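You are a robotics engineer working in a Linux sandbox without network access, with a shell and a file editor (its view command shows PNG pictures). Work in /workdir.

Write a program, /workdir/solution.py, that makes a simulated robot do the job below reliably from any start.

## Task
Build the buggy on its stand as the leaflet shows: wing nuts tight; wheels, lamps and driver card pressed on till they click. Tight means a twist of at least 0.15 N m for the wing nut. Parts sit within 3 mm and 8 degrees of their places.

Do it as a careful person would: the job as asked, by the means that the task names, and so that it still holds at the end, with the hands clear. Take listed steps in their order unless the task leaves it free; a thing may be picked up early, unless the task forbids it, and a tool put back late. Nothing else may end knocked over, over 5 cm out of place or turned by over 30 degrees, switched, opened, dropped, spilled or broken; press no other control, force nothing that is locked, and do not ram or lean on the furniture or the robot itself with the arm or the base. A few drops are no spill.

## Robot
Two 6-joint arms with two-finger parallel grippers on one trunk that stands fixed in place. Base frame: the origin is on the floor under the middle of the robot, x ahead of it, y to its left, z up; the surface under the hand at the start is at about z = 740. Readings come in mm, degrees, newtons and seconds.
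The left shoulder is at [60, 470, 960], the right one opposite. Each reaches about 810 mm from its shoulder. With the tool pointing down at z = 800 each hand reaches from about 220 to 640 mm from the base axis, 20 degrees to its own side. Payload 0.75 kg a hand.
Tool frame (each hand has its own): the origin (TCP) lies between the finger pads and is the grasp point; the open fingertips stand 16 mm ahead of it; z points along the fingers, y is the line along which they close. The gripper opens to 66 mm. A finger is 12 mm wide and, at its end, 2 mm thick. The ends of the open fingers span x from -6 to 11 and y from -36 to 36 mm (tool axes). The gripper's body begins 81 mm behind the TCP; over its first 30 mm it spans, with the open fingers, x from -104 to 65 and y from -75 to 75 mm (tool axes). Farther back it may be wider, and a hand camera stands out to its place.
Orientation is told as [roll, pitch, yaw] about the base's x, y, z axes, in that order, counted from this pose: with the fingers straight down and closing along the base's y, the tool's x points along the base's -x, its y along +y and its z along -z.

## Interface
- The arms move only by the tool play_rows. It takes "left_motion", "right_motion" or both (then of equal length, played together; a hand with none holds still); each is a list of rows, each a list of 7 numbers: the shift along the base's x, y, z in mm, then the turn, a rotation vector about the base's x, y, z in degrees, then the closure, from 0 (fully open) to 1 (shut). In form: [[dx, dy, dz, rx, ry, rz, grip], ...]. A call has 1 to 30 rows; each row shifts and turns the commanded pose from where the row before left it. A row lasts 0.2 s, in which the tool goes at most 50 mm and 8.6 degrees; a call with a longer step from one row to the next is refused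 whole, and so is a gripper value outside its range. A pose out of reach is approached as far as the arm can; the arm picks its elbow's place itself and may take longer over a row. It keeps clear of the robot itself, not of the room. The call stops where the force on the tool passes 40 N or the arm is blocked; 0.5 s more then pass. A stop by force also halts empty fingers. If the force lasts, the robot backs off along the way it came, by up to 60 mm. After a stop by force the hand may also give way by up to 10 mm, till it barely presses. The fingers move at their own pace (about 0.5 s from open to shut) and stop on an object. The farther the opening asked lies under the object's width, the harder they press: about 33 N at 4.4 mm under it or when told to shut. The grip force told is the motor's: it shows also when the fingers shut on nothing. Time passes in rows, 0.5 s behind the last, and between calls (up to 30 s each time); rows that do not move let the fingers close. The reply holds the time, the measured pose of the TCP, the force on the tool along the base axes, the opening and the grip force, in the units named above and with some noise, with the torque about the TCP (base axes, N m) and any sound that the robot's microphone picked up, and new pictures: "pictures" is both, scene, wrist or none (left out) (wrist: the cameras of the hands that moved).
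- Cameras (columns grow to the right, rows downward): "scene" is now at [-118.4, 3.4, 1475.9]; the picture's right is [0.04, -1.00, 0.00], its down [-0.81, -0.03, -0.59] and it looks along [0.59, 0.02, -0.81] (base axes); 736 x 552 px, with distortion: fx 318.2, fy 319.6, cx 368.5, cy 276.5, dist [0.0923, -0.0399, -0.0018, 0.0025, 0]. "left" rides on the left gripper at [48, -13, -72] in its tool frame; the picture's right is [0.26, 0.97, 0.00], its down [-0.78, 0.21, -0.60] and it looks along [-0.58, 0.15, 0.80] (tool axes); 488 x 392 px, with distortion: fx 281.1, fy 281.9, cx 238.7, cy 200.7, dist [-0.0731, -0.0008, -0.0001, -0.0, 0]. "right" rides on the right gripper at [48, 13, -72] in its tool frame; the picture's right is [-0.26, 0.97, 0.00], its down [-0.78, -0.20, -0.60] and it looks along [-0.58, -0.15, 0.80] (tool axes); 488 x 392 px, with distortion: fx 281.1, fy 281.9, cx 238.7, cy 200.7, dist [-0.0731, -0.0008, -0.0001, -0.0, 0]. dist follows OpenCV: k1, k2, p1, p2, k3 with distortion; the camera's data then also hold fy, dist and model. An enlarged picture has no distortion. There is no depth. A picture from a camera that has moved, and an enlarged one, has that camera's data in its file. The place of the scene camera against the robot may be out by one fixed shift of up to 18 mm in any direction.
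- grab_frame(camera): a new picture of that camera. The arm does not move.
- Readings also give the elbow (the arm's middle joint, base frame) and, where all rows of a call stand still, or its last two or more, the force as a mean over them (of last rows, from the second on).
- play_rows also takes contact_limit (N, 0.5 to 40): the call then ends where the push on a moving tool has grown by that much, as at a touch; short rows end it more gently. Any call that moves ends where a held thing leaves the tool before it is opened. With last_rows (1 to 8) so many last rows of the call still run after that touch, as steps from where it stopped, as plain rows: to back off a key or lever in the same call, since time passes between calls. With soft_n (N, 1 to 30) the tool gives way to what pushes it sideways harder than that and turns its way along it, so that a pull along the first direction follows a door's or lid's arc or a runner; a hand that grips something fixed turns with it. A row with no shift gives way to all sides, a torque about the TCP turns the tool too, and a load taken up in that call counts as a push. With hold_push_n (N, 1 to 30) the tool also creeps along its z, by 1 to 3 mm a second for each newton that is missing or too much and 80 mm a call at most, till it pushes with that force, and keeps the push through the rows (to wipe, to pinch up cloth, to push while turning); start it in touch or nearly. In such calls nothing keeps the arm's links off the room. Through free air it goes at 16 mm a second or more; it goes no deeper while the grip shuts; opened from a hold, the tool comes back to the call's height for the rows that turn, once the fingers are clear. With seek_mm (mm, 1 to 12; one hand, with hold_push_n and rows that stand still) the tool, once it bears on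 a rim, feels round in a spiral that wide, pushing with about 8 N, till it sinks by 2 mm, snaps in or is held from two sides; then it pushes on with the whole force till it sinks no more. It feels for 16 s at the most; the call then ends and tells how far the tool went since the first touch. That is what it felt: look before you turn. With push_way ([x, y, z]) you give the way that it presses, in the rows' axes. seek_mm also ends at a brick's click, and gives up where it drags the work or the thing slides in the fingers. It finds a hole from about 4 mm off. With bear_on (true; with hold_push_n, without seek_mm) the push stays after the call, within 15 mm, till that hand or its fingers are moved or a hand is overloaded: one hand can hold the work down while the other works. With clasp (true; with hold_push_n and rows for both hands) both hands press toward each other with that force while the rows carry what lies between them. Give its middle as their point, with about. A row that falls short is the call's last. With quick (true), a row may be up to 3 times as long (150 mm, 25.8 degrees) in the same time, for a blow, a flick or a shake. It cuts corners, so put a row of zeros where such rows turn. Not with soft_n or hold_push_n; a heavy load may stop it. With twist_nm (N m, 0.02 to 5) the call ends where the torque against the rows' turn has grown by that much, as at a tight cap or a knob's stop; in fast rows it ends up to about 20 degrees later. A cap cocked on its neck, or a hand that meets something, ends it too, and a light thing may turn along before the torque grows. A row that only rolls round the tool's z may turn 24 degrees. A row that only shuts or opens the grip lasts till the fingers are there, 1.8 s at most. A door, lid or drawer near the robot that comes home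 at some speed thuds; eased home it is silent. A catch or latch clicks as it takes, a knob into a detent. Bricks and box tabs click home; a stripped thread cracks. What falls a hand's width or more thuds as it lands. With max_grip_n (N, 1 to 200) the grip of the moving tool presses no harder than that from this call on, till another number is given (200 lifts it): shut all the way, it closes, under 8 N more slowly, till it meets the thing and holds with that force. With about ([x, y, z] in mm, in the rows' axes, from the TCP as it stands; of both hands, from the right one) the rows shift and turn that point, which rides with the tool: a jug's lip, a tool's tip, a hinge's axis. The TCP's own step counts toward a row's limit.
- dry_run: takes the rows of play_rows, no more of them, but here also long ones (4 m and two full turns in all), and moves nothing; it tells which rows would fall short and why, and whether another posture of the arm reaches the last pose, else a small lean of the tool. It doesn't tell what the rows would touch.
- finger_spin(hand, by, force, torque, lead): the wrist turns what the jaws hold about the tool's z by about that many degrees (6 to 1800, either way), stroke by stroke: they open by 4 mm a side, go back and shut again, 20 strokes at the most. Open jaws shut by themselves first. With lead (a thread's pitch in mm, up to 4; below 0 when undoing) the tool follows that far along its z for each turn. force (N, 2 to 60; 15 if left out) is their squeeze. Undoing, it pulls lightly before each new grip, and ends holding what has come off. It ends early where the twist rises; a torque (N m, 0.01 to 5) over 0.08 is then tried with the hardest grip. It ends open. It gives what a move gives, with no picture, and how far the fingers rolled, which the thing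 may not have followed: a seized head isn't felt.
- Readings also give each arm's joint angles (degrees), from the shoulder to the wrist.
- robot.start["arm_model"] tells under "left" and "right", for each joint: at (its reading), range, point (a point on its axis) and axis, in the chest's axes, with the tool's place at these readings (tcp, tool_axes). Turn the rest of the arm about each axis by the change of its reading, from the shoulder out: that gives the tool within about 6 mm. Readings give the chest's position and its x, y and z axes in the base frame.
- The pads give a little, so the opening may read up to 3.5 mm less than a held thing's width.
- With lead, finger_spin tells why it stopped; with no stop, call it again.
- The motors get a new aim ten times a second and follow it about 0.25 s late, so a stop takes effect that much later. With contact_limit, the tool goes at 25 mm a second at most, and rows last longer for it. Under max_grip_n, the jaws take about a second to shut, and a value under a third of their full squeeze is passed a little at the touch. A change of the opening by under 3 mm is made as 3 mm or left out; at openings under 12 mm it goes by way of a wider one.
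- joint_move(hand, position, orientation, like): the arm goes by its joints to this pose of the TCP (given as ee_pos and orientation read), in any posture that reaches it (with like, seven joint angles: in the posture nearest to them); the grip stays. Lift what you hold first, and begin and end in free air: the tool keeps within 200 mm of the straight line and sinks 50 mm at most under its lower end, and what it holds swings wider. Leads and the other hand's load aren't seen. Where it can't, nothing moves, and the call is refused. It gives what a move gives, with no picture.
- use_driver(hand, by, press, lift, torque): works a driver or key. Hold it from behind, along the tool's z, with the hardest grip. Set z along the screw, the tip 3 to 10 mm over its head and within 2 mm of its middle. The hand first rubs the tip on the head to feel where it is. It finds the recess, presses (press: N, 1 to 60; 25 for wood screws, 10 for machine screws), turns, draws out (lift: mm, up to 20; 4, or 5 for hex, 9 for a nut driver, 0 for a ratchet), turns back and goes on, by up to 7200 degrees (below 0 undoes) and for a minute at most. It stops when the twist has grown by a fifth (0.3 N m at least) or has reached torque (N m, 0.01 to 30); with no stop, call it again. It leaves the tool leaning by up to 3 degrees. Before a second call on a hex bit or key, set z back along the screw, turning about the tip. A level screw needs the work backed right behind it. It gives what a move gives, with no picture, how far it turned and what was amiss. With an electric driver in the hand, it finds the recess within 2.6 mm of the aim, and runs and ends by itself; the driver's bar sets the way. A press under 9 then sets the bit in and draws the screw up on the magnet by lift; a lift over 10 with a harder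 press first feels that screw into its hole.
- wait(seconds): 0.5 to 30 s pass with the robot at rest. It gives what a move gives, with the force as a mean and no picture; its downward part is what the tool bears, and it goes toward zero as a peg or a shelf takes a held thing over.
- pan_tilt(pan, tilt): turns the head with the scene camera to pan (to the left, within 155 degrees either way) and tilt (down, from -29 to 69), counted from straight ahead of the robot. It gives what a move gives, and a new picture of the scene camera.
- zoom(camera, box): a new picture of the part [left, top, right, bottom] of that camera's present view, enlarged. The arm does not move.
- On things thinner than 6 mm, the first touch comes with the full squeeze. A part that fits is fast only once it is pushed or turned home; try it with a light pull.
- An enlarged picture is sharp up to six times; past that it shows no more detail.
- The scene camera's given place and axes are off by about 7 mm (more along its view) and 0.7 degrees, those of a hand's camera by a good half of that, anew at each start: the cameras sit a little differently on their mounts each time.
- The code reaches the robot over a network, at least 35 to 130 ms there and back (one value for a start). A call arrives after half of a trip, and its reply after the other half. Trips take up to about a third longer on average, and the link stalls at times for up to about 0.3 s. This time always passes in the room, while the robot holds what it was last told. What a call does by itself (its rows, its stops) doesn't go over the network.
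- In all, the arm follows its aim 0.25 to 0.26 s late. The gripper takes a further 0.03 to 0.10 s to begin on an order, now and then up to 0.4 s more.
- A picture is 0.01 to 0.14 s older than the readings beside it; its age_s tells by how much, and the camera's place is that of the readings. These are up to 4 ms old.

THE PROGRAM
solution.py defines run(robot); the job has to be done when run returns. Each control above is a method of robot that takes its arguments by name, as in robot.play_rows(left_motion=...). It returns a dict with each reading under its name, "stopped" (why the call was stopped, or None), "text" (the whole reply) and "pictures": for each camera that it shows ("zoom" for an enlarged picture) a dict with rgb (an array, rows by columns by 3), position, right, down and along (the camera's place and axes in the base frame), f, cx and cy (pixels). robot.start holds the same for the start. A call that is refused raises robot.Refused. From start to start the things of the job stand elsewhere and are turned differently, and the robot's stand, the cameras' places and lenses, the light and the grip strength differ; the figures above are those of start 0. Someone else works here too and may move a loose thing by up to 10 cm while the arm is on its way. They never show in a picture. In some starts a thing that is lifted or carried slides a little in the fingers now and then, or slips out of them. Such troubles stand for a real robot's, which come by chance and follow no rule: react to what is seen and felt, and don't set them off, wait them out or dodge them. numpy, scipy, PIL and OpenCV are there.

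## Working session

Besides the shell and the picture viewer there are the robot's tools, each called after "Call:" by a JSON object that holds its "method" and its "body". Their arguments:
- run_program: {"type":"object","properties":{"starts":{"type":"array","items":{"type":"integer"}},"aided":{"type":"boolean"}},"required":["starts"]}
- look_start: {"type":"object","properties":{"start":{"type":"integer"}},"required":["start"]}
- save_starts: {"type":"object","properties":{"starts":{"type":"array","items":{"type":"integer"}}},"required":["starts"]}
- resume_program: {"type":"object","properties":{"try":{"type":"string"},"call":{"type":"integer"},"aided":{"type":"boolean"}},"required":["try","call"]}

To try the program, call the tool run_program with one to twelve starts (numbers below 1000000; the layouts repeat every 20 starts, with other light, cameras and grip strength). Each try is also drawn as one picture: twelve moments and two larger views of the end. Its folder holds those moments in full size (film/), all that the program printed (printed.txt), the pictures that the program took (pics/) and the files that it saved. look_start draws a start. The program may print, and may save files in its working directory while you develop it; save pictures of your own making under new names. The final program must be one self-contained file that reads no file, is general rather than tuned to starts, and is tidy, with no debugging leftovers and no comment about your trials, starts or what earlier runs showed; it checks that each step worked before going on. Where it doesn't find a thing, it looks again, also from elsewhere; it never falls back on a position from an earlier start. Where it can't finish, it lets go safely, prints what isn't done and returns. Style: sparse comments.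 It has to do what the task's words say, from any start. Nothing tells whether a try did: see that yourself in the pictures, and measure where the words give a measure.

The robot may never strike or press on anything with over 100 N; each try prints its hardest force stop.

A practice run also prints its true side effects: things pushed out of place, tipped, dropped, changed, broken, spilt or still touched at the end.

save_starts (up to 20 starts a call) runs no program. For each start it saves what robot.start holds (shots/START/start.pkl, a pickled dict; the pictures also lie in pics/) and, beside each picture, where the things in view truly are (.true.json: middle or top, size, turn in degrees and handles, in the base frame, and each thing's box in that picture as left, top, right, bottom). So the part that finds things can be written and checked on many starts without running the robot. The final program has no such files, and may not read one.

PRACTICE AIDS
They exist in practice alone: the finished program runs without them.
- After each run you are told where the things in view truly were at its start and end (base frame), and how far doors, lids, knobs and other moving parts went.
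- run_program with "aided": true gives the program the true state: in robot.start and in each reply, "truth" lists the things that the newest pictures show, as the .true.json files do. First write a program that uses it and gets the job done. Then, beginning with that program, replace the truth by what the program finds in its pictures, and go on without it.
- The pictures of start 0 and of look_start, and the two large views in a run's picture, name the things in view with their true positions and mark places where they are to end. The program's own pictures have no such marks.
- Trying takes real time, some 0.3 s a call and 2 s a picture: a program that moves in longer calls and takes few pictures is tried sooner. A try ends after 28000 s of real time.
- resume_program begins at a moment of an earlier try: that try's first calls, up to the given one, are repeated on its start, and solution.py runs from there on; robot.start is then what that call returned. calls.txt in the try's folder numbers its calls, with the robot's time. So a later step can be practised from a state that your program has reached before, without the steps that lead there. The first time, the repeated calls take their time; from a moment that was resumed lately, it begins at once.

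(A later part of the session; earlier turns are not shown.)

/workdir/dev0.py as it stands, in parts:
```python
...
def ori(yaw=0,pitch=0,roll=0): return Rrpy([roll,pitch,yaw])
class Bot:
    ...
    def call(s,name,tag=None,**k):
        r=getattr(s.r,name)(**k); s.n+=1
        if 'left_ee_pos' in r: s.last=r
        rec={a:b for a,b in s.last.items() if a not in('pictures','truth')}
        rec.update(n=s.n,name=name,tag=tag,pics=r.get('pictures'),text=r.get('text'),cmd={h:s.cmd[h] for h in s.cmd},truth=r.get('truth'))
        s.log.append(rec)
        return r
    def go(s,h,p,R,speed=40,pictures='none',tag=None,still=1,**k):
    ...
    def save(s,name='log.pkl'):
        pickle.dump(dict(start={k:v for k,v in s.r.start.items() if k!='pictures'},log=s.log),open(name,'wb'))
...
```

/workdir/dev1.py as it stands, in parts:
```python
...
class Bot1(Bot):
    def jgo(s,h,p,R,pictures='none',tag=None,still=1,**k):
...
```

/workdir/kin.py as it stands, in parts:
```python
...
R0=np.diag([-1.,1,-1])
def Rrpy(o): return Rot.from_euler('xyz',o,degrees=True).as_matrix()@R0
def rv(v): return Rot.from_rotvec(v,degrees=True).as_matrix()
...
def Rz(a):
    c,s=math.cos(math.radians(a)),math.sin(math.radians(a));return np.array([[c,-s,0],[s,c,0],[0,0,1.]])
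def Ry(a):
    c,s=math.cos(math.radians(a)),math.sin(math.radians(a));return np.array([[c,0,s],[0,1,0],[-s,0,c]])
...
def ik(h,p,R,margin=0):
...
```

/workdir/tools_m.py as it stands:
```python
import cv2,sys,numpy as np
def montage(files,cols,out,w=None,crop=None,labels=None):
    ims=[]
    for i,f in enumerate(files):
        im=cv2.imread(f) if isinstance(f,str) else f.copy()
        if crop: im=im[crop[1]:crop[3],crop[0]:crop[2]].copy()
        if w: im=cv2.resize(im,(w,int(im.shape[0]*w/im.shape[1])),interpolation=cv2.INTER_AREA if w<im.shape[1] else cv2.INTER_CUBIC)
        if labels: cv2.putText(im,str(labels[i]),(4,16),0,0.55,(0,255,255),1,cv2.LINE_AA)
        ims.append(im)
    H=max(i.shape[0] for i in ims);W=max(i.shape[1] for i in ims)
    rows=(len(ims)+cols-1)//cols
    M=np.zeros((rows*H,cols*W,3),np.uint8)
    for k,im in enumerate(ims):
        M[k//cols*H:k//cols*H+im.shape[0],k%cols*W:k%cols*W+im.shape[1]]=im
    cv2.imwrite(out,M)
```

View /workdir/start0/pics/000_scene.png

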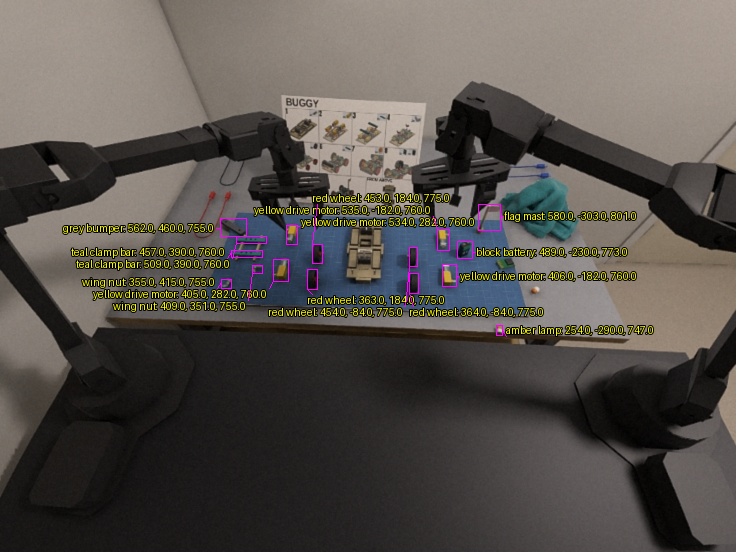

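```bash
cd /workdir && ls runs/002_start1/pics runs/003_start0/pics | head -60; python3 -c "
import pickle
d=pickle.load(open('runs/007_start2/log.pkl','rb'))
print(d['log'][3]['text'])
print(d['start'].keys())
print([ (i,r['tag'],list(r['pics'])) for i,r in enumerate(d['log']) if r['pics']][:40])
"
```

```text
runs/002_start1/pics:
000_left.json
000_left.png
000_right.json
000_right.png
000_scene.json
000_scene.png

runs/003_start0/pics:
000_left.json
000_left.png
000_right.json
000_right.png
000_scene.json
000_scene.png
001_scene.json
001_scene.png
002_scene.json
002_scene.png
003_zoom.json
003_zoom.png
004_zoom.json
004_zoom.png
005_zoom.json
005_zoom.png
006_zoom.json
006_zoom.png
007_zoom.json
007_zoom.png
008_zoom.json
008_zoom.png
009_zoom.json
009_zoom.png
time: 6.1
left_ee_pos: [484.1, 149.7, 875.9]
left_orientation: [-0.3, -0.5, 0.2]
left_contact_force: [1.2, -1.8, 4.3]
left_moment: [0.05, 0.12, -0.08]
left_grip_width: 66.0
left_grip_force: 0.0
left_joint angles: [37.1, 40.2, 0.0, 64.3, -0.1, 75.0, 37.2]
left_elbow: [251.0, 325.9, 1151.0]
right_ee_pos: [297.4, -301.3, 1003.6]
right_orientation: [0.4, 0.0, 0.3]
right_contact_force: [6.1, 5.4, 1.1]
right_moment: [-0.1, 0.02, -0.09]
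right_grip_width: 66.0
right_grip_force: 0.1
right_joint angles: [35.1, -11.7, 0.0, 113.8, 0.4, 77.8, 34.7]
right_elbow: [58.0, -472.0, 1265.9]
left joints allow a turn about the tool's z of: [210.0, -130.0]
chest position: [0.0, 0.0, 959.9]
chest axes: [[1.0, 0.0, 0.0], [0.0, 1.0, 0.0], [0.0, 0.0, 1.0]]
head pan, tilt: [9.8, 44.8]
dict_keys(['stopped', 'text', 'time', 'left_ee_pos', 'left_orientation', 'left_contact_force', 'left_moment', 'left_grip_width', 'left_grip_force', 'left_joint angles', 'left_elbow', 'right_ee_pos', 'right_orientation', 'right_contact_force', 'right_moment', 'right_grip_width', 'right_grip_force', 'right_joint angles', 'right_elbow', 'chest position', 'chest axes', 'head pan, tilt', 'arm_model'])
[(3, 'chassis', ['left']), (4, 'chassis', ['zoom']), (5, 'chassis', ['zoom']), (6, 'chassis', ['zoom']), (9, 'chassis', ['left']), (10, 'chassis', ['zoom']), (11, 'chassis', ['zoom']), (12, 'chassis', ['zoom']), (15, 'chassis', ['left']), (16, 'chassis', ['zoom']), (17, 'chassis', ['zoom']), (18, 'chassis', ['zoom']), (21, 'chassis', ['left']), (22, 'chassis', ['zoom']), (23, 'chassis', ['zoom']), (24, 'chassis', ['zoom']), (27, 'motor', ['left']), (28, 'motor', ['zoom']), (31, 'motor', ['left']), (32, 'motor', ['zoom']), (35, 'motor', ['left']), (36, 'motor', ['zoom']), (39, 'motor', ['left']), (40, 'motor', ['zoom']), (43, 'wheel', ['left']), (44, 'wheel', ['zoom']), (47, 'wheel', ['left']), (48, 'wheel', ['zoom']), (51, 'wheel', ['left']), (52, 'wheel', ['zoom']), (55, 'wheel', ['left']), (56, 'wheel', ['zoom']), (59, 'bar', ['left']), (60, 'bar', ['zoom']), (63, 'bar', ['left']), (64, 'bar', ['zoom']), (67, 'bar', ['left']), (68, 'bar', ['zoom']), (71, 'nut', ['left']), (72, 'nut', ['zoom'])]
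```

```bash
cd /workdir && python3 -c "
from tools_m import *
import glob
montage([f'runs/003_start0/pics/{i:03d}_zoom.png' for i in range(3,10)],3,'tmp/a.png',w=600)
import pickle
d=pickle.load(open('runs/007_start2/log.pkl','rb'))
L=d['log']
ims=[list(L[i]['pics'].values())[0]['rgb'][...,::-1].copy() for i in (3,4,5,6,9,10,11,12)]
montage(ims,4,'tmp/b.png')
"
```

```text
(no output)
```

View /workdir/tmp/a.png

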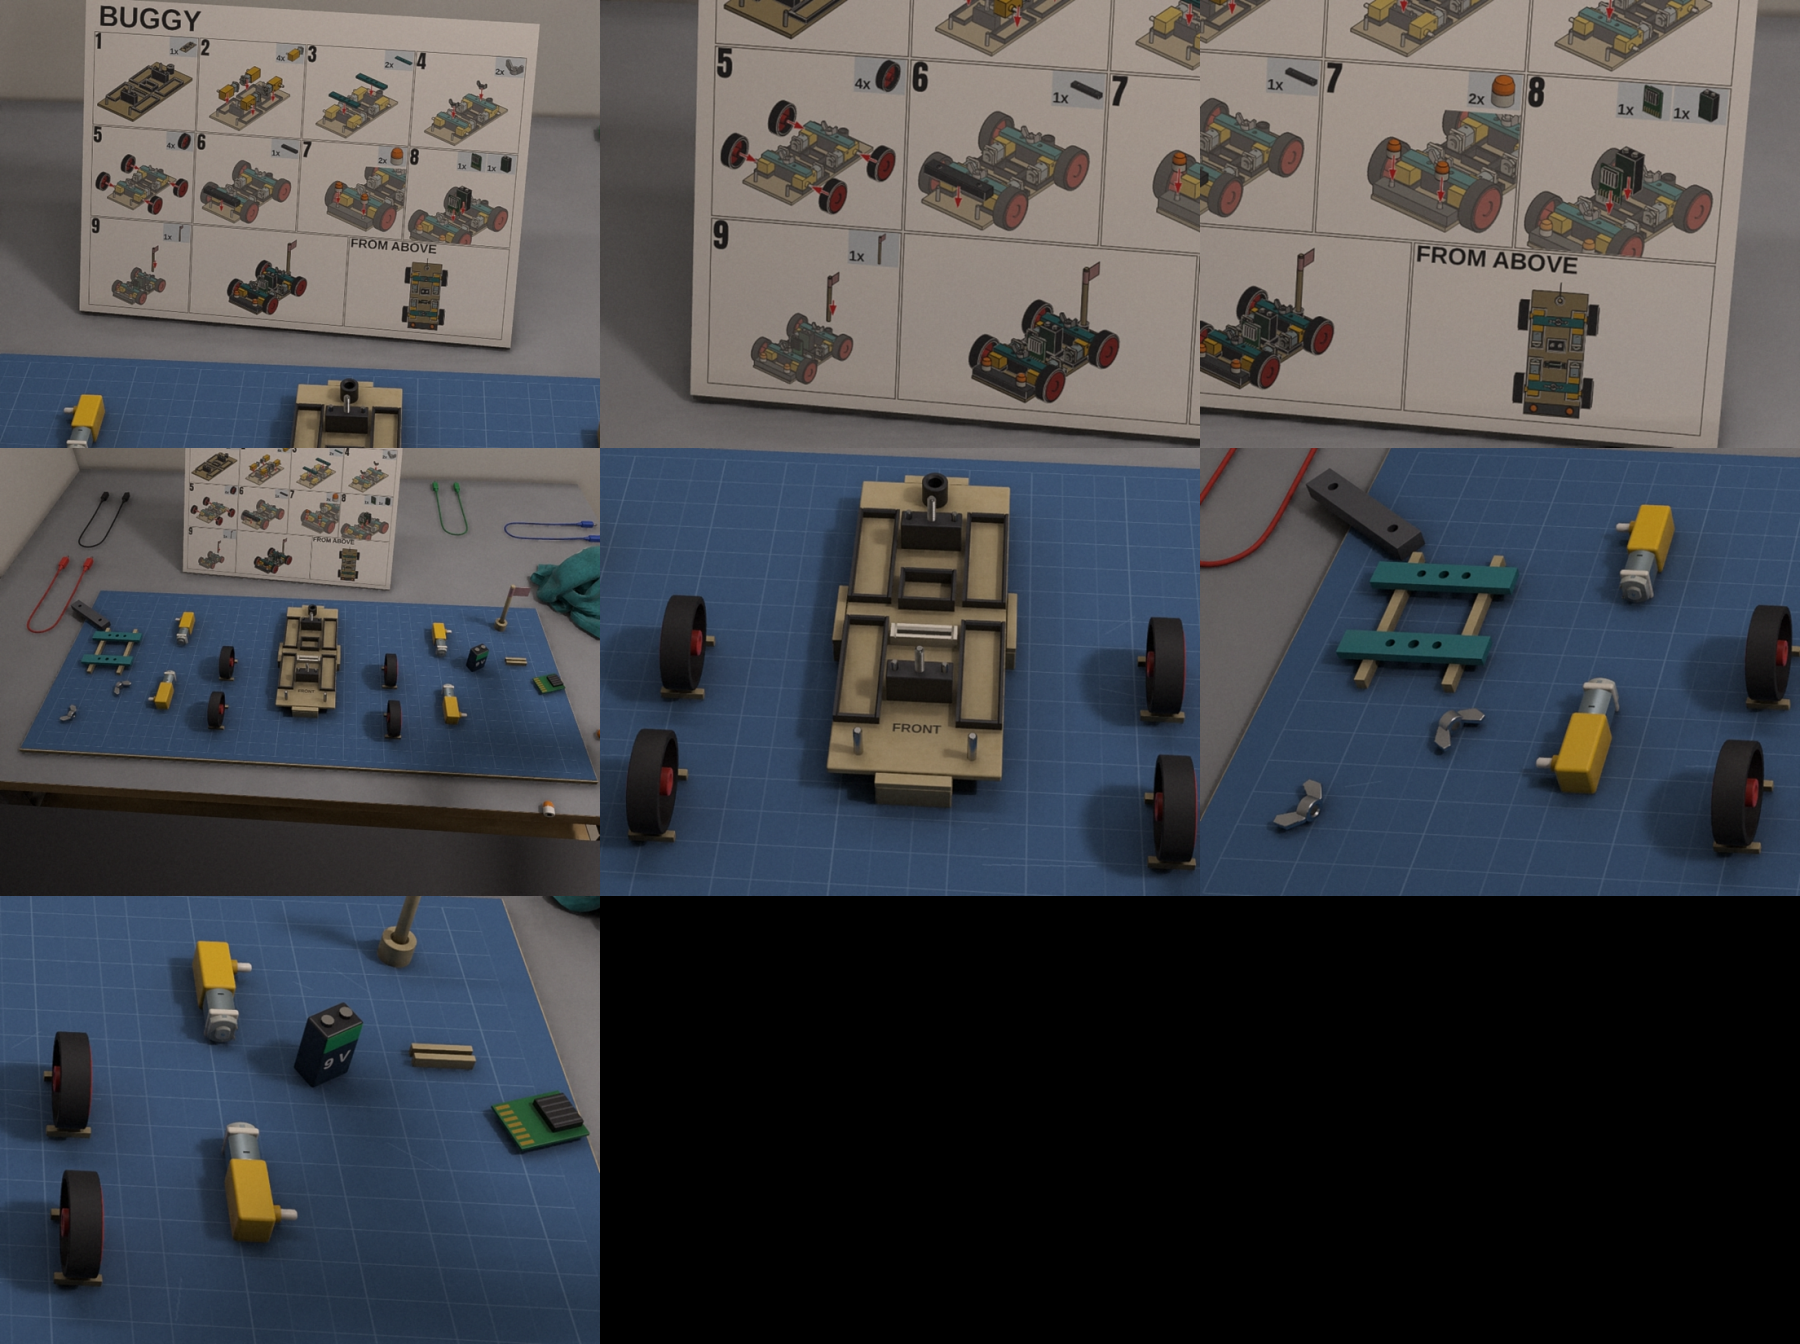

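View /workdir/tmp/b.png

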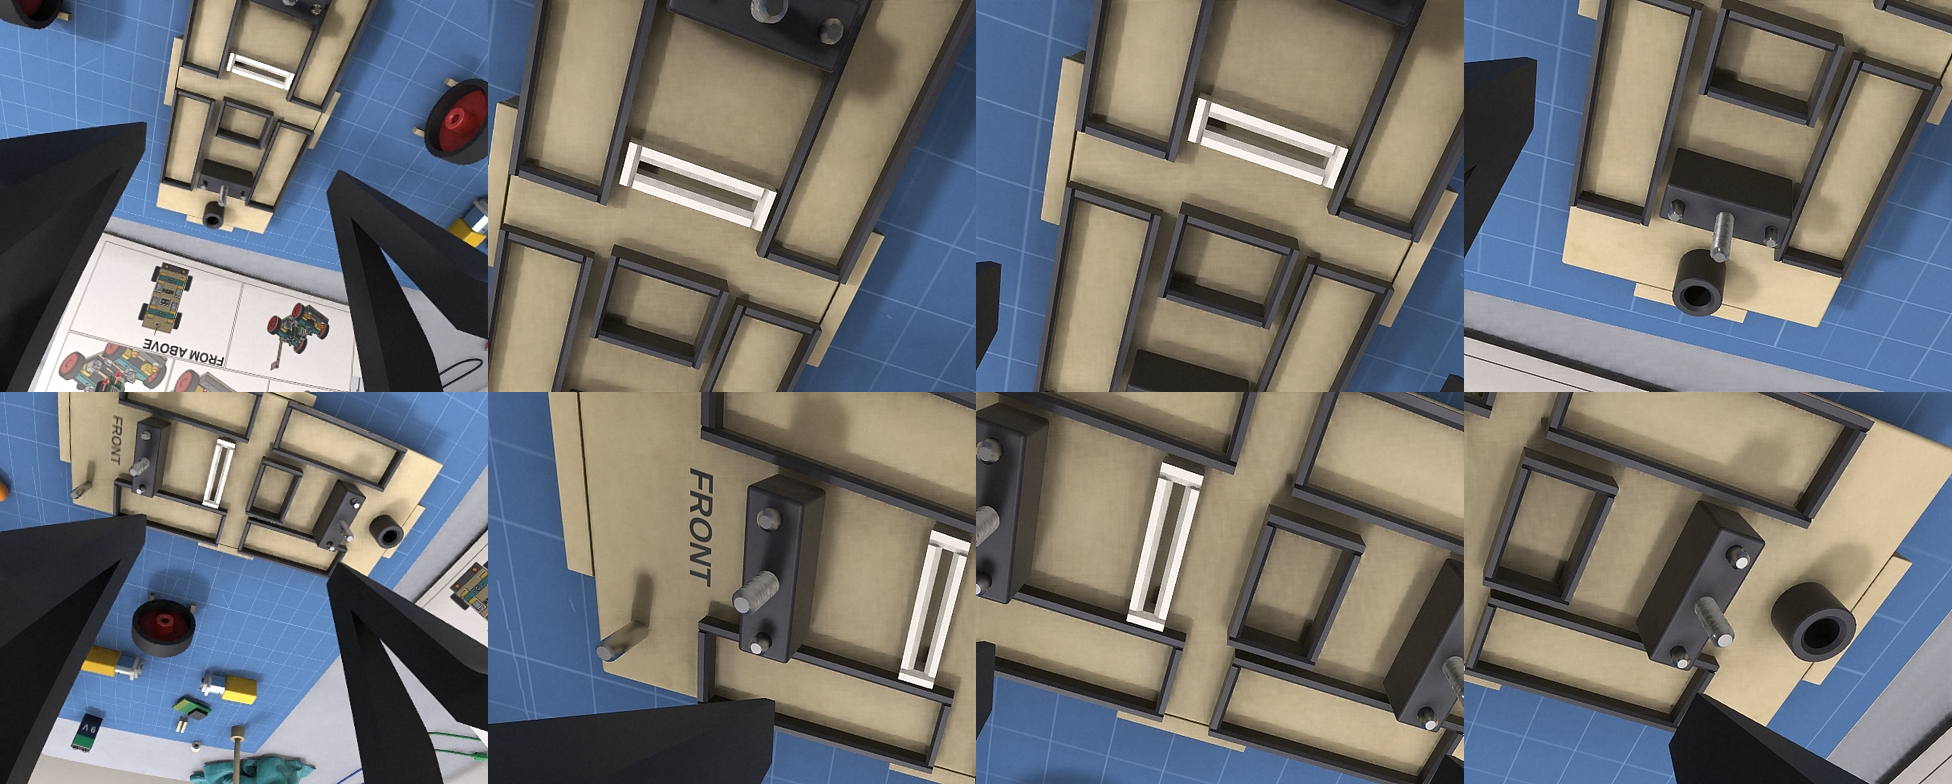

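```bash
cd /workdir && for d in runs/004_start* runs/007*; do echo $d $(stat -c %y $d/pics/000_scene.png | cut -c12-21) $(ls -t $d/pics/*.png | head -1 | xargs stat -c %y | cut -c12-21) $(stat -c %y $d/calls.txt | cut -c12-21); done; nproc; free -m; python3 -V; python3 -c "import cv2,scipy,numpy;print(cv2.__version__,scipy.__version__,numpy.__version__)"; which gcc cc g++; python3 -c "import matplotlib; print(matplotlib.__version__)"
```

```text
runs/004_start0 00:00:00.0 00:00:00.0 00:00:00.0
runs/004_start1 00:00:00.0 00:00:00.0 00:00:00.0
runs/004_start2 00:00:00.0 00:00:00.0 00:00:00.0
runs/004_start3 00:00:00.0 00:00:00.0 00:00:00.0
runs/004_start4 00:00:00.0 00:00:00.0 00:00:00.0
runs/004_start5 00:00:00.0 00:00:00.0 00:00:00.0
runs/004_start6 00:00:00.0 00:00:00.0 00:00:00.0
runs/004_start7 00:00:00.0 00:00:00.0 00:00:00.0
runs/004_start8 00:00:00.0 00:00:00.0 00:00:00.0
runs/004_start9 00:00:00.0 00:00:00.0 00:00:00.0
runs/007_start2 00:00:00.0 00:00:00.0 00:00:00.0
2
               total        used        free      shared  buff/cache   available
Mem:            3984         312        3576          13         314        3672
Swap:              0           0           0
Python 3.13.15
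4.12.0 1.16.1 2.3.5which: no gcc in (/usr/local/sbin:/usr/local/bin:/usr/sbin:/usr/bin:/sbin:/bin)
which: no cc in (/usr/local/sbin:/usr/local/bin:/usr/sbin:/usr/bin:/sbin:/bin)
which: no g++ in (/usr/local/sbin:/usr/local/bin:/usr/sbin:/usr/bin:/sbin:/bin)
Traceback (most recent call last):
  File "<string>", line 1, in <module>
    import matplotlib; print(matplotlib.__version__)
    ^^^^^^^^^^^^^^^^^
ModuleNotFoundError: No module named 'matplotlib'
```

```bash
cd /workdir && cat > solution.py <<'EOF'
import sys,os; sys.path.insert(0,'/workdir')
from dev1 import *
def run(robot):
    b=Bot1(robot); h='left'
    try:
        b.jgo('right',[300,-300,1000],ori())
        for name,p,R in (('A',[450,190,860],ori()),('B',[560,60,860],Rz(-40)@Ry(-35)@R0)):
            p=np.array(p,float)
            b.jgo(h,p+[0,0,40],R,still=0); b.jgo(h,p,R,tag=name+'arr',pictures='wrist')
            b.call('wait',seconds=1,tag=name+'w1'); b.call('wait',seconds=4,tag=name+'w4')
            for ax in range(3):
                for k,s in enumerate([1]*7+[-1]*14+[1]*7):
                    p=p+np.eye(3)[ax]*s*1.5
                    b.go(h,p,R,still=0,tag=name+'s%d'%ax,pictures='wrist' if k in(6,13,20,27) else 'none')
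            for ax in range(3):
                for k,s in enumerate([1]*3+[-1]*6+[1]*3):
                    R=rv(np.eye(3)[ax]*s*1.5)@R
                    b.go(h,p,R,still=0,tag=name+'r%d'%ax,pictures='wrist' if k in(2,8) else 'none')
        for g in (.25,.5,.7,.8,.85,.9,.95,1,0):
            for hh in('left','right'): b.g[hh]=g
            b.call('play_rows',left_motion=[[0]*6+[g]]*3,right_motion=[[0]*6+[g]]*3,pictures='wrist',tag='g%.2f'%g)
            if g in(.7,1):
                b.call('zoom',camera='left',box=[144,80,344,240],tag='gz');b.call('zoom',camera='right',box=[144,80,344,240],tag='gz')
    finally: b.save()
EOF
```

```text
(no output)
```

Call:
{"method": "run_program", "body": {"starts": [2]}}

```text
start 2: the program ran to its end; ended at 219 s after 262 calls; force stops 0; side effects: none; picture: runs/008_start2/film.png
truly, at the start (base frame, mm): yellow drive motor middle [405.0, 382.0, 760.0], turned 0.0 degrees; yellow drive motor middle [535.0, 382.0, 760.0], turned 180.0 degrees; yellow drive motor middle [405.0, -82.0, 760.0], turned 0.0 degrees; yellow drive motor middle [535.0, -82.0, 760.0], turned -180.0 degrees; teal clamp bar middle [457.0, 490.0, 760.0], turned -90.0 degrees; teal clamp bar middle [509.0, 490.0, 760.0], turned -90.0 degrees; grey bumper middle [532.0, 563.0, 755.0], turned 169.0 degrees; block battery middle [372.0, -243.0, 773.0], turned -16.0 degrees; flag mast middle [580.0, -203.0, 801.0], turned -90.0 degrees; red wheel middle [363.0, 284.0, 775.0], turned 0.0 degrees; red wheel middle [453.0, 284.0, 775.0], turned -180.0 degrees; red wheel middle [363.0, 16.0, 775.0], turned 0.0 degrees; red wheel middle [453.0, 16.0, 775.0], turned 180.0 degrees; wing nut middle [349.0, 529.0, 755.0],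 turned 32.0 degrees; amber lamp middle [314.0, 92.0, 756.0], turned -125.0 degrees; wing nut middle [539.0, 429.0, 755.0], turned 113.0 degrees
truly, at the end (base frame, mm): yellow drive motor middle [405.0, 382.0, 760.0], turned 0.0 degrees; yellow drive motor middle [535.0, 382.0, 760.0], turned 180.0 degrees; yellow drive motor middle [405.0, -82.0, 760.0], turned 0.0 degrees; yellow drive motor middle [535.0, -82.0, 760.0], turned -180.0 degrees; teal clamp bar middle [457.0, 490.0, 760.0], turned -90.0 degrees; teal clamp bar middle [509.0, 490.0, 760.0], turned -90.0 degrees; grey bumper middle [532.0, 563.0, 755.0], turned 169.0 degrees; block battery middle [372.0, -243.0, 773.0], turned -16.0 degrees; flag mast middle [580.0, -203.0, 801.0], turned -90.0 degrees; red wheel middle [363.0, 284.0, 775.0], turned 0.0 degrees; red wheel middle [453.0, 284.0, 775.0], turned -180.0 degrees; red wheel middle [363.0, 16.0, 775.0], turned 0.0 degrees; red wheel middle [453.0, 16.0, 775.0], turned 180.0 degrees; wing nut middle [349.0, 529.0, 755.0], turned 32.0 degrees; amber lamp middle [314.0, 92.0, 756.0], turned -125.0 degrees; wing nut middle [539.0, 429.0, 755.0], turned 113.0 degrees
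```

```bash
cd /workdir && cat > t6.py <<'EOF'
from lib import *
import kin
d=pickle.load(open('runs/008_start2/log.pkl','rb'))
def ikf(h,p,R): return kin.ik(h,p,R)
from dev0 import Rrpy
for r in d['log']:
    t=r['tag']
    if t and (t[0]=='A' and t[1:] in('arr','w1','w4','s0','s2','r1') or t in('Barr','Bw4','Bs1')):
        h='left';p=vec(*r[h+'_ee_pos']);R=Rrpy(r[h+'_orientation'])
        q=ikf(h,p,R);qc=ikf(h,*r['cmd'][h])
        print(t,r['time'],p-r['cmd'][h][0],q-qc,np.round(r[h+'_contact_force']).astype(int))
EOF
python3 t6.py | sed 's/  */ /g'
```

```text
Aarr 4.7 [0.1 1.7 4.8] [-0.12 -0.88 0.54 -0.14 -0.18 0.04] [ 1 -1 3]
Aw1 6.3 [-0.1 1.8 4.4] [-0.14 -0.84 0.54 -0.08 -0.15 -0.01] [1 0 4]
Aw4 10.9 [-0.6 1.9 3.3] [-0.1 -0.74 0.61 -0.1 -0.17 0.04] [0 0 2]
As0 11.6 [-2.8 2.5 1.6] [-0.02 -0.85 1.16 -0.06 -0.39 0.1 ] [-6 4 2]
As0 12.4 [-4.4 2.7 0.2] [ 0.09 -0.82 1.39 -0.11 -0.38 0.23] [-9 5 0]
As0 13.2 [-4.8 1.7 -0.6] [ 0.19 -0.66 1.28 -0.05 -0.35 0.31] [-9 6 0]
As0 13.9 [-4.8 0.8 -1.1] [ 0.27 -0.53 1.16 -0.05 -0.35 0.39] [-10 5 0]
As0 14.7 [-5.8 0.4 -0.9] [ 0.38 -0.65 1.34 -0.05 -0.41 0.5 ] [-10 6 0]
As0 15.5 [-5.6 0. -0.3] [ 0.42 -0.68 1.27 -0.11 -0.39 0.57] [-10 6 0]
As0 16.3 [-5.2 0.1 0.1] [ 0.39 -0.67 1.17 -0.11 -0.3 0.53] [-10 6 -1]
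As0 17.0 [-3.5 0. 0.1] [ 0.28 -0.4 0.7 -0.11 -0.09 0.43] [-6 3 0]
As0 17.8 [-1.4 -0.7 -0.1] [ 0.21 -0.23 0.43 -0.13 -0.36 0.36] [ 3 -3 2]
As0 18.6 [-0.7 0.2 -1.1] [ 0.06 0. 0.23 -0.09 -0.17 0.2 ] [ 6 -4 1]
As0 19.4 [-0.8 1.3 -3.2] [-0.05 0.18 0.35 -0.05 -0.25 0.07] [ 7 -5 0]
As0 20.1 [-0.8 2.2 -5.4] [-0.12 0.45 0.34 -0.1 -0.23 0.02] [ 8 -5 -1]
As0 20.9 [ 0.3 2.5 -5.9] [-0.25 0.67 0.05 -0.04 -0.09 -0.13] [ 9 -6 0]
As0 21.6 [ 0.6 3.6 -7.3] [-0.36 0.9 -0.04 -0.09 0.06 -0.22] [11 -6 -2]
As0 22.4 [-0.2 3.6 -8.7] [-0.3 0.9 0.25 -0.09 -0.23 -0.17] [11 -6 -3]
As0 23.2 [ 0.2 3.6 -9.1] [-0.33 1. 0.17 -0.09 -0.25 -0.2 ] [12 -6 -3]
As0 24.0 [-0.7 3.7 -9.1] [-0.28 0.86 0.42 -0.09 -0.36 -0.15] [11 -8 -2]
As0 24.7 [-0.2 3.9 -8.8] [-0.34 0.88 0.31 -0.08 -0.28 -0.2 ] [11 -6 -3]
As0 25.5 [ 0.2 4.2 -8.5] [-0.39 0.89 0.25 -0.08 -0.22 -0.26] [10 -6 -2]
As0 26.3 [ 1. 4.1 -7.5] [-0.45 0.84 0.13 -0.06 -0.19 -0.33] [10 -6 -3]
As0 27.1 [ 0.5 4. -8.2] [-0.4 0.92 0.13 -0.08 -0.13 -0.27] [11 -7 -4]
As0 27.8 [-1.1 4. -7.8] [-0.26 0.61 0.59 -0.15 -0.36 -0.1 ] [ 8 -4 -3]
As0 28.6 [-2.6 4. -7.7] [-0.15 0.39 0.95 -0.15 -0.51 0.01] [ 1 0 -3]
As0 29.4 [-4.5 4. -7.5] [-0.04 0.16 1.33 -0.08 -0.56 0.09] [-2 1 -2]
As0 30.1 [-5.1 3.7 -6.3] [ 0.03 -0.01 1.35 -0.08 -0.43 0.16] [-4 3 -2]
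As0 30.9 [-6. 3.2 -4.8] [ 0.17 -0.27 1.49 -0.14 -0.38 0.33] [-6 3 -2]
As0 31.7 [-5.7 2. -2.8] [ 0.24 -0.45 1.38 -0.1 -0.37 0.38] [-8 5 -2]
As0 32.5 [-6. 0.8 -0.9] [ 0.36 -0.7 1.42 -0.05 -0.44 0.48] [-9 5 0]
As2 55.0 [-3.2 -1.5 -6.4] [ 0.41 0.66 0.19 -0.12 -0.15 0.56] [ 6 -5 -2]
As2 55.7 [-3.7 -0.8 -7.8] [ 0.39 0.72 0.38 -0.14 -0.26 0.55] [ 6 -6 -3]
As2 56.5 [-3.9 -0.6 -9.1] [ 0.36 0.82 0.47 -0.08 -0.37 0.49] [ 9 -8 -3]
As2 57.3 [ -4.7 -0.2 -10.4] [ 0.4 0.94 0.54 -0.13 -0.28 0.54] [ 3 -3 -5]
As2 58.0 [ -4.7 0.9 -10.9] [ 0.27 0.91 0.69 -0.06 -0.33 0.39] [ 4 -4 -5]
As2 58.8 [ -4.5 0.6 -11. ] [ 0.31 0.92 0.69 -0.13 -0.42 0.45] [ 5 -3 -4]
As2 59.6 [ -5.4 1.5 -10.8] [ 0.27 0.81 0.85 -0.09 -0.24 0.39] [ 3 -2 -4]
As2 60.4 [-5.2 1.5 -9.1] [ 0.24 0.62 0.83 -0.06 -0.17 0.36] [ 1 -2 -2]
As2 61.3 [-4.3 1.1 -7.4] [ 0.23 0.52 0.65 -0.1 -0.11 0.37] [ 2 -3 -3]
As2 62.1 [-3.9 0.7 -5.6] [ 0.24 0.39 0.5 -0.08 0.03 0.37] [ 5 -5 -1]
As2 62.8 [-3.2 0.3 -4.5] [ 0.21 0.27 0.47 -0.03 -0.1 0.32] [ 3 -4 -2]
As2 63.6 [-2.5 -0.1 -2.9] [ 0.24 0.09 0.44 -0.14 -0.2 0.39] [ 6 -5 -1]
As2 64.4 [-2.3 -0.2 -1.4] [ 0.2 -0.02 0.34 -0.05 -0.03 0.32] [ 3 -4 0]
As2 65.2 [-1.8 -0.4 -0.3] [ 0.2 -0.16 0.34 -0.09 -0.12 0.34] [ 5 -4 2]
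As2 65.9 [-2.3 -0.1 -0.6] [ 0.2 -0.24 0.54 -0.09 -0.25 0.34] [ 5 -5 1]
As2 66.7 [-2.3 0. 0.7] [ 0.19 -0.35 0.48 -0.09 -0.06 0.33] [ 1 -1 2]
As2 67.5 [-1.7 -0.3 2.4] [ 0.2 -0.52 0.4 -0.13 -0.05 0.35] [-2 2 2]
As2 68.2 [-0.7 -0.9 3.3] [ 0.17 -0.56 0.29 -0.08 -0.17 0.3 ] [ 0 -2 3]
As2 69.0 [-0.5 -1.3 3.6] [ 0.22 -0.56 0.24 -0.15 -0.2 0.38] [ 1 -2 2]
As2 69.8 [-0.6 -1.1 3.2] [ 0.18 -0.52 0.24 -0.08 -0.16 0.31] [1 0 3]
As2 70.5 [-0.2 -0.9 3.5] [ 0.13 -0.51 0.16 -0.08 -0.09 0.27] [1 0 4]
As2 71.3 [-0.7 -0.6 1.6] [ 0.15 -0.36 0.3 -0.11 -0.24 0.29] [1 0 2]
As2 72.1 [-1. -0.6 0.2] [ 0.17 -0.28 0.46 -0.11 -0.48 0.31] [ 1 -1 1]
As2 72.9 [-1.5 -0.2 -1.4] [ 0.15 -0.13 0.52 -0.07 -0.47 0.28] [-1 0 1]
As2 73.7 [-2.2 0.5 -3.4] [ 0.15 0.04 0.64 -0.11 -0.49 0.3 ] [ 0 -1 0]
As2 74.4 [-3. 1.3 -4.5] [ 0.15 0.11 0.76 -0.16 -0.39 0.32] [ 2 -2 -2]
As2 75.2 [-3. 1.3 -5.9] [ 0.12 0.28 0.76 -0.1 -0.48 0.26] [ 2 -2 0]
As2 76.0 [-4. 1.7 -7.6] [ 0.14 0.37 0.96 -0.06 -0.55 0.26] [ 2 -1 -3]
Ar1 86.2 [-3.1 3.7 -1.5] [-0.01 -0.57 1.33 -0.34 -0.53 0.41] [-8 6 0]
Ar1 87.0 [-4.9 0.8 0.4] [ 0.35 -0.82 1.37 -0.22 -0.52 0.22] [-10 5 0]
Ar1 87.7 [-5.4 0.6 -0.3] [ 0.38 -0.93 1.71 -0.17 -0.9 0.4 ] [-10 5 0]
Ar1 88.5 [-1.6 1.4 -2.3] [-0.01 -0.11 0.67 -0.04 -0.42 -0.31] [ 6 -3 0]
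Ar1 89.3 [-0.4 3.9 -7.7] [-0.29 0.7 0.39 -0.15 -0.25 0.05] [10 -5 -3]
Ar1 90.2 [-0.2 4.8 -7.7] [-0.54 0.72 0.35 0.22 -0.11 -0.33] [11 -6 -3]
Ar1 90.9 [-0.5 4.8 -8.2] [-0.43 0.74 0.43 -0.02 -0.18 -0.61] [11 -7 -4]
Ar1 91.7 [ 0. 4.4 -8.2] [-0.47 0.73 0.45 0.12 -0.4 -0.7 ] [11 -6 -2]
Ar1 92.5 [-0.4 3.4 -7.8] [-0.28 0.81 0.22 -0.05 -0.13 -0.41] [10 -6 -3]
Ar1 93.4 [-5.2 3.1 -7.5] [ 0.09 0.07 1.46 -0.07 -0.75 0.17] [-3 2 -3]
Ar1 94.2 [-5.3 1. -0.6] [ 0.45 -0.62 1.22 -0.46 -0.29 0.57] [-8 5 1]
Ar1 95.0 [-5.2 1.3 0.3] [ 0.37 -0.85 1.43 -0.33 -0.49 0.41] [-10 7 0]
Barr 107.6 [0.7 3.6 0.3] [-0.42 -0.43 0.8 0.82 -0.46 -0.46] [ 2 -2 4]
Bw4 113.8 [-0.4 3.9 -1.8] [-0.4 -0.38 1.06 0.89 -0.57 -0.59] [0 0 2]
Bs1 136.1 [-5. 0.2 -7.2] [ 0.09 0.08 1.04 1.08 -0.41 -0.76] [-9 4 2]
Bs1 136.8 [-4.3 -0.4 -6.8] [ 0.09 0.2 0.78 1.09 -0.36 -0.77] [ 0 -1 1]
Bs1 137.6 [-3.7 -1.2 -7.5] [ 0.09 0.46 0.42 1.18 -0.26 -0.93] [ 4 -6 1]
Bs1 138.4 [-3.8 -0.6 -9.2] [ 0.05 0.56 0.55 1.24 -0.38 -1.02] [ 7 -6 0]
Bs1 139.1 [ -4.9 -0.3 -12.9] [ 0.1 0.8 0.74 1.19 -0.51 -0.94] [ 8 -7 -2]
Bs1 139.9 [ -4.4 -0.4 -13.5] [ 0.1 0.99 0.47 1.07 -0.33 -0.77] [ 9 -7 -1]
Bs1 140.7 [ -5.2 -0.9 -15.6] [ 0.17 1.16 0.55 1.11 -0.47 -0.82] [10 -9 -2]
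Bs1 141.4 [ -5.1 1. -15.8] [-0.01 0.95 0.98 1.4 -0.69 -1.14] [ 6 -5 -2]
Bs1 142.4 [ -5. 2.6 -15.7] [-0.14 0.75 1.34 1.46 -0.85 -1.38] [ 1 -1 -2]
Bs1 143.1 [ -4.9 4.5 -15.1] [-0.27 0.55 1.51 1.39 -0.62 -1.6 ] [-6 5 -3]
Bs1 143.9 [ -3.9 5.2 -13. ] [-0.38 0.34 1.55 1.41 -0.65 -1.61] [-6 5 -1]
Bs1 144.7 [ -2.9 6.4 -11.6] [-0.53 0.18 1.61 1.46 -0.65 -1.68] [-7 6 -2]
Bs1 145.4 [-1.8 7.3 -9.4] [-0.62 -0.05 1.67 1.27 -0.69 -1.51] [-9 7 0]
Bs1 146.2 [-3.2 6.8 -8.9] [-0.52 -0.26 1.96 1.35 -0.78 -1.49] [-8 7 0]
Bs1 147.0 [-2.8 7. -7.7] [-0.52 -0.42 2.1 1.18 -0.96 -1.35] [-10 10 0]
Bs1 147.8 [-1.7 7.1 -5.8] [-0.62 -0.47 1.85 1.34 -0.75 -1.48] [-10 10 2]
Bs1 148.5 [-0.9 6.5 -6.1] [-0.62 -0.25 1.48 1.33 -0.61 -1.46] [-9 10 2]
Bs1 149.3 [ 0. 5.5 -5.9] [-0.62 0.01 0.94 1.41 -0.33 -1.6 ] [-10 10 1]
Bs1 150.1 [-0.2 5.1 -6. ] [-0.53 -0.01 1.04 1.15 -0.52 -1.31] [-11 11 1]
Bs1 150.8 [-0.2 5.1 -6.2] [-0.53 0.04 0.94 1.14 -0.37 -1.3 ] [-11 10 0]
Bs1 151.6 [-0.9 4.8 -6.4] [-0.47 -0.02 1.1 1.16 -0.48 -1.18] [-11 11 0]
Bs1 152.4 [-0.8 2.7 -6.1] [-0.33 0.18 0.75 1.12 -0.52 -1.12] [ 2 -2 3]
Bs1 153.1 [-0.8 1.2 -6.1] [-0.21 0.39 0.35 1. -0.32 -0.91] [ 5 -4 1]
Bs1 153.9 [-2.5 0.6 -9.5] [-0.04 0.61 0.49 0.81 -0.4 -0.45] [ 6 -5 0]
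Bs1 154.7 [ -3.7 -0.2 -11.8] [ 0.07 0.81 0.5 0.88 -0.41 -0.43] [ 9 -7 -1]
Bs1 155.4 [ -5.2 -0.9 -14.1] [ 0.17 0.96 0.62 1.08 -0.47 -0.77] [ 8 -9 -1]
Bs1 156.2 [ -5.8 -0.3 -16.8] [ 0.16 1.15 0.69 1.09 -0.43 -0.79] [ 10 -10 -3]
Bs1 157.0 [ -5.6 -0.3 -18.2] [ 0.15 1.35 0.56 1.1 -0.39 -0.81] [ 13 -10 -4]
```

```bash
cd /workdir && cat > plot.py <<'EOF'
import numpy as np,cv2
COL=[(200,0,0),(0,0,220),(0,150,0),(0,140,220),(160,0,160),(90,90,90)]
def plot(series,w=900,h=170,title=''):
    im=np.full((h,w,3),255,np.uint8)
    xs=np.concatenate([np.asarray(s[0],float) for s in series]);ys=np.concatenate([np.asarray(s[1],float) for s in series])
    x0,x1,y0,y1=xs.min(),xs.max()+1e-9,ys.min(),ys.max()+1e-9
    st=10**np.floor(np.log10((y1-y0)/2)); st*=5 if (y1-y0)/st>14 else 2 if (y1-y0)/st>7 else 1
    for y in np.arange(np.ceil(y0/st)*st,y1,st):
        v=int(h-8-(y-y0)/(y1-y0)*(h-16)); cv2.line(im,(40,v),(w,v),(225,225,225)); cv2.putText(im,'%g'%round(y,3),(0,v+3),0,.35,(0,0,0))
    for k,(x,y) in enumerate(series):
        p=np.c_[45+(np.asarray(x)-x0)/(x1-x0)*(w-50),h-8-(np.asarray(y)-y0)/(y1-y0)*(h-16)]
        cv2.polylines(im,[np.int32(p*16)],False,COL[k%6],1,cv2.LINE_AA,4)
        for q in p: cv2.circle(im,tuple(np.int32(q*16)),24,COL[k%6],-1,cv2.LINE_AA,4)
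    cv2.putText(im,title,(50,12),0,.45,(0,0,0)); return im
EOF
cat > t6.py <<'EOF'
from lib import *
import kin
from plot import plot
d=pickle.load(open('runs/008_start2/log.pkl','rb'))
from dev0 import Rrpy
ims=[]
for nm in 'AB':
  L=[r for r in d['log'] if r['tag'] and r['tag'][0]==nm]; h='left'
  q=np.array([kin.ik(h,vec(*r[h+'_ee_pos']),Rrpy(r[h+'_orientation'])) for r in L]);qc=np.array([kin.ik(h,*r['cmd'][h]) for r in L]);qr=np.array([np.array(r['left_joint angles'])[kin.USED] for r in L])
  x=np.arange(len(L))
  ims.append(np.vstack([plot([(x,qc[:,j]),(x,q[:,j]),(x,qr[:,j])],title=nm+' j%d'%j) for j in range(6)]))
cv2.imwrite('tmp/a.png',np.hstack(ims))
EOF
python3 t6.py
```

```text
(no output)
```

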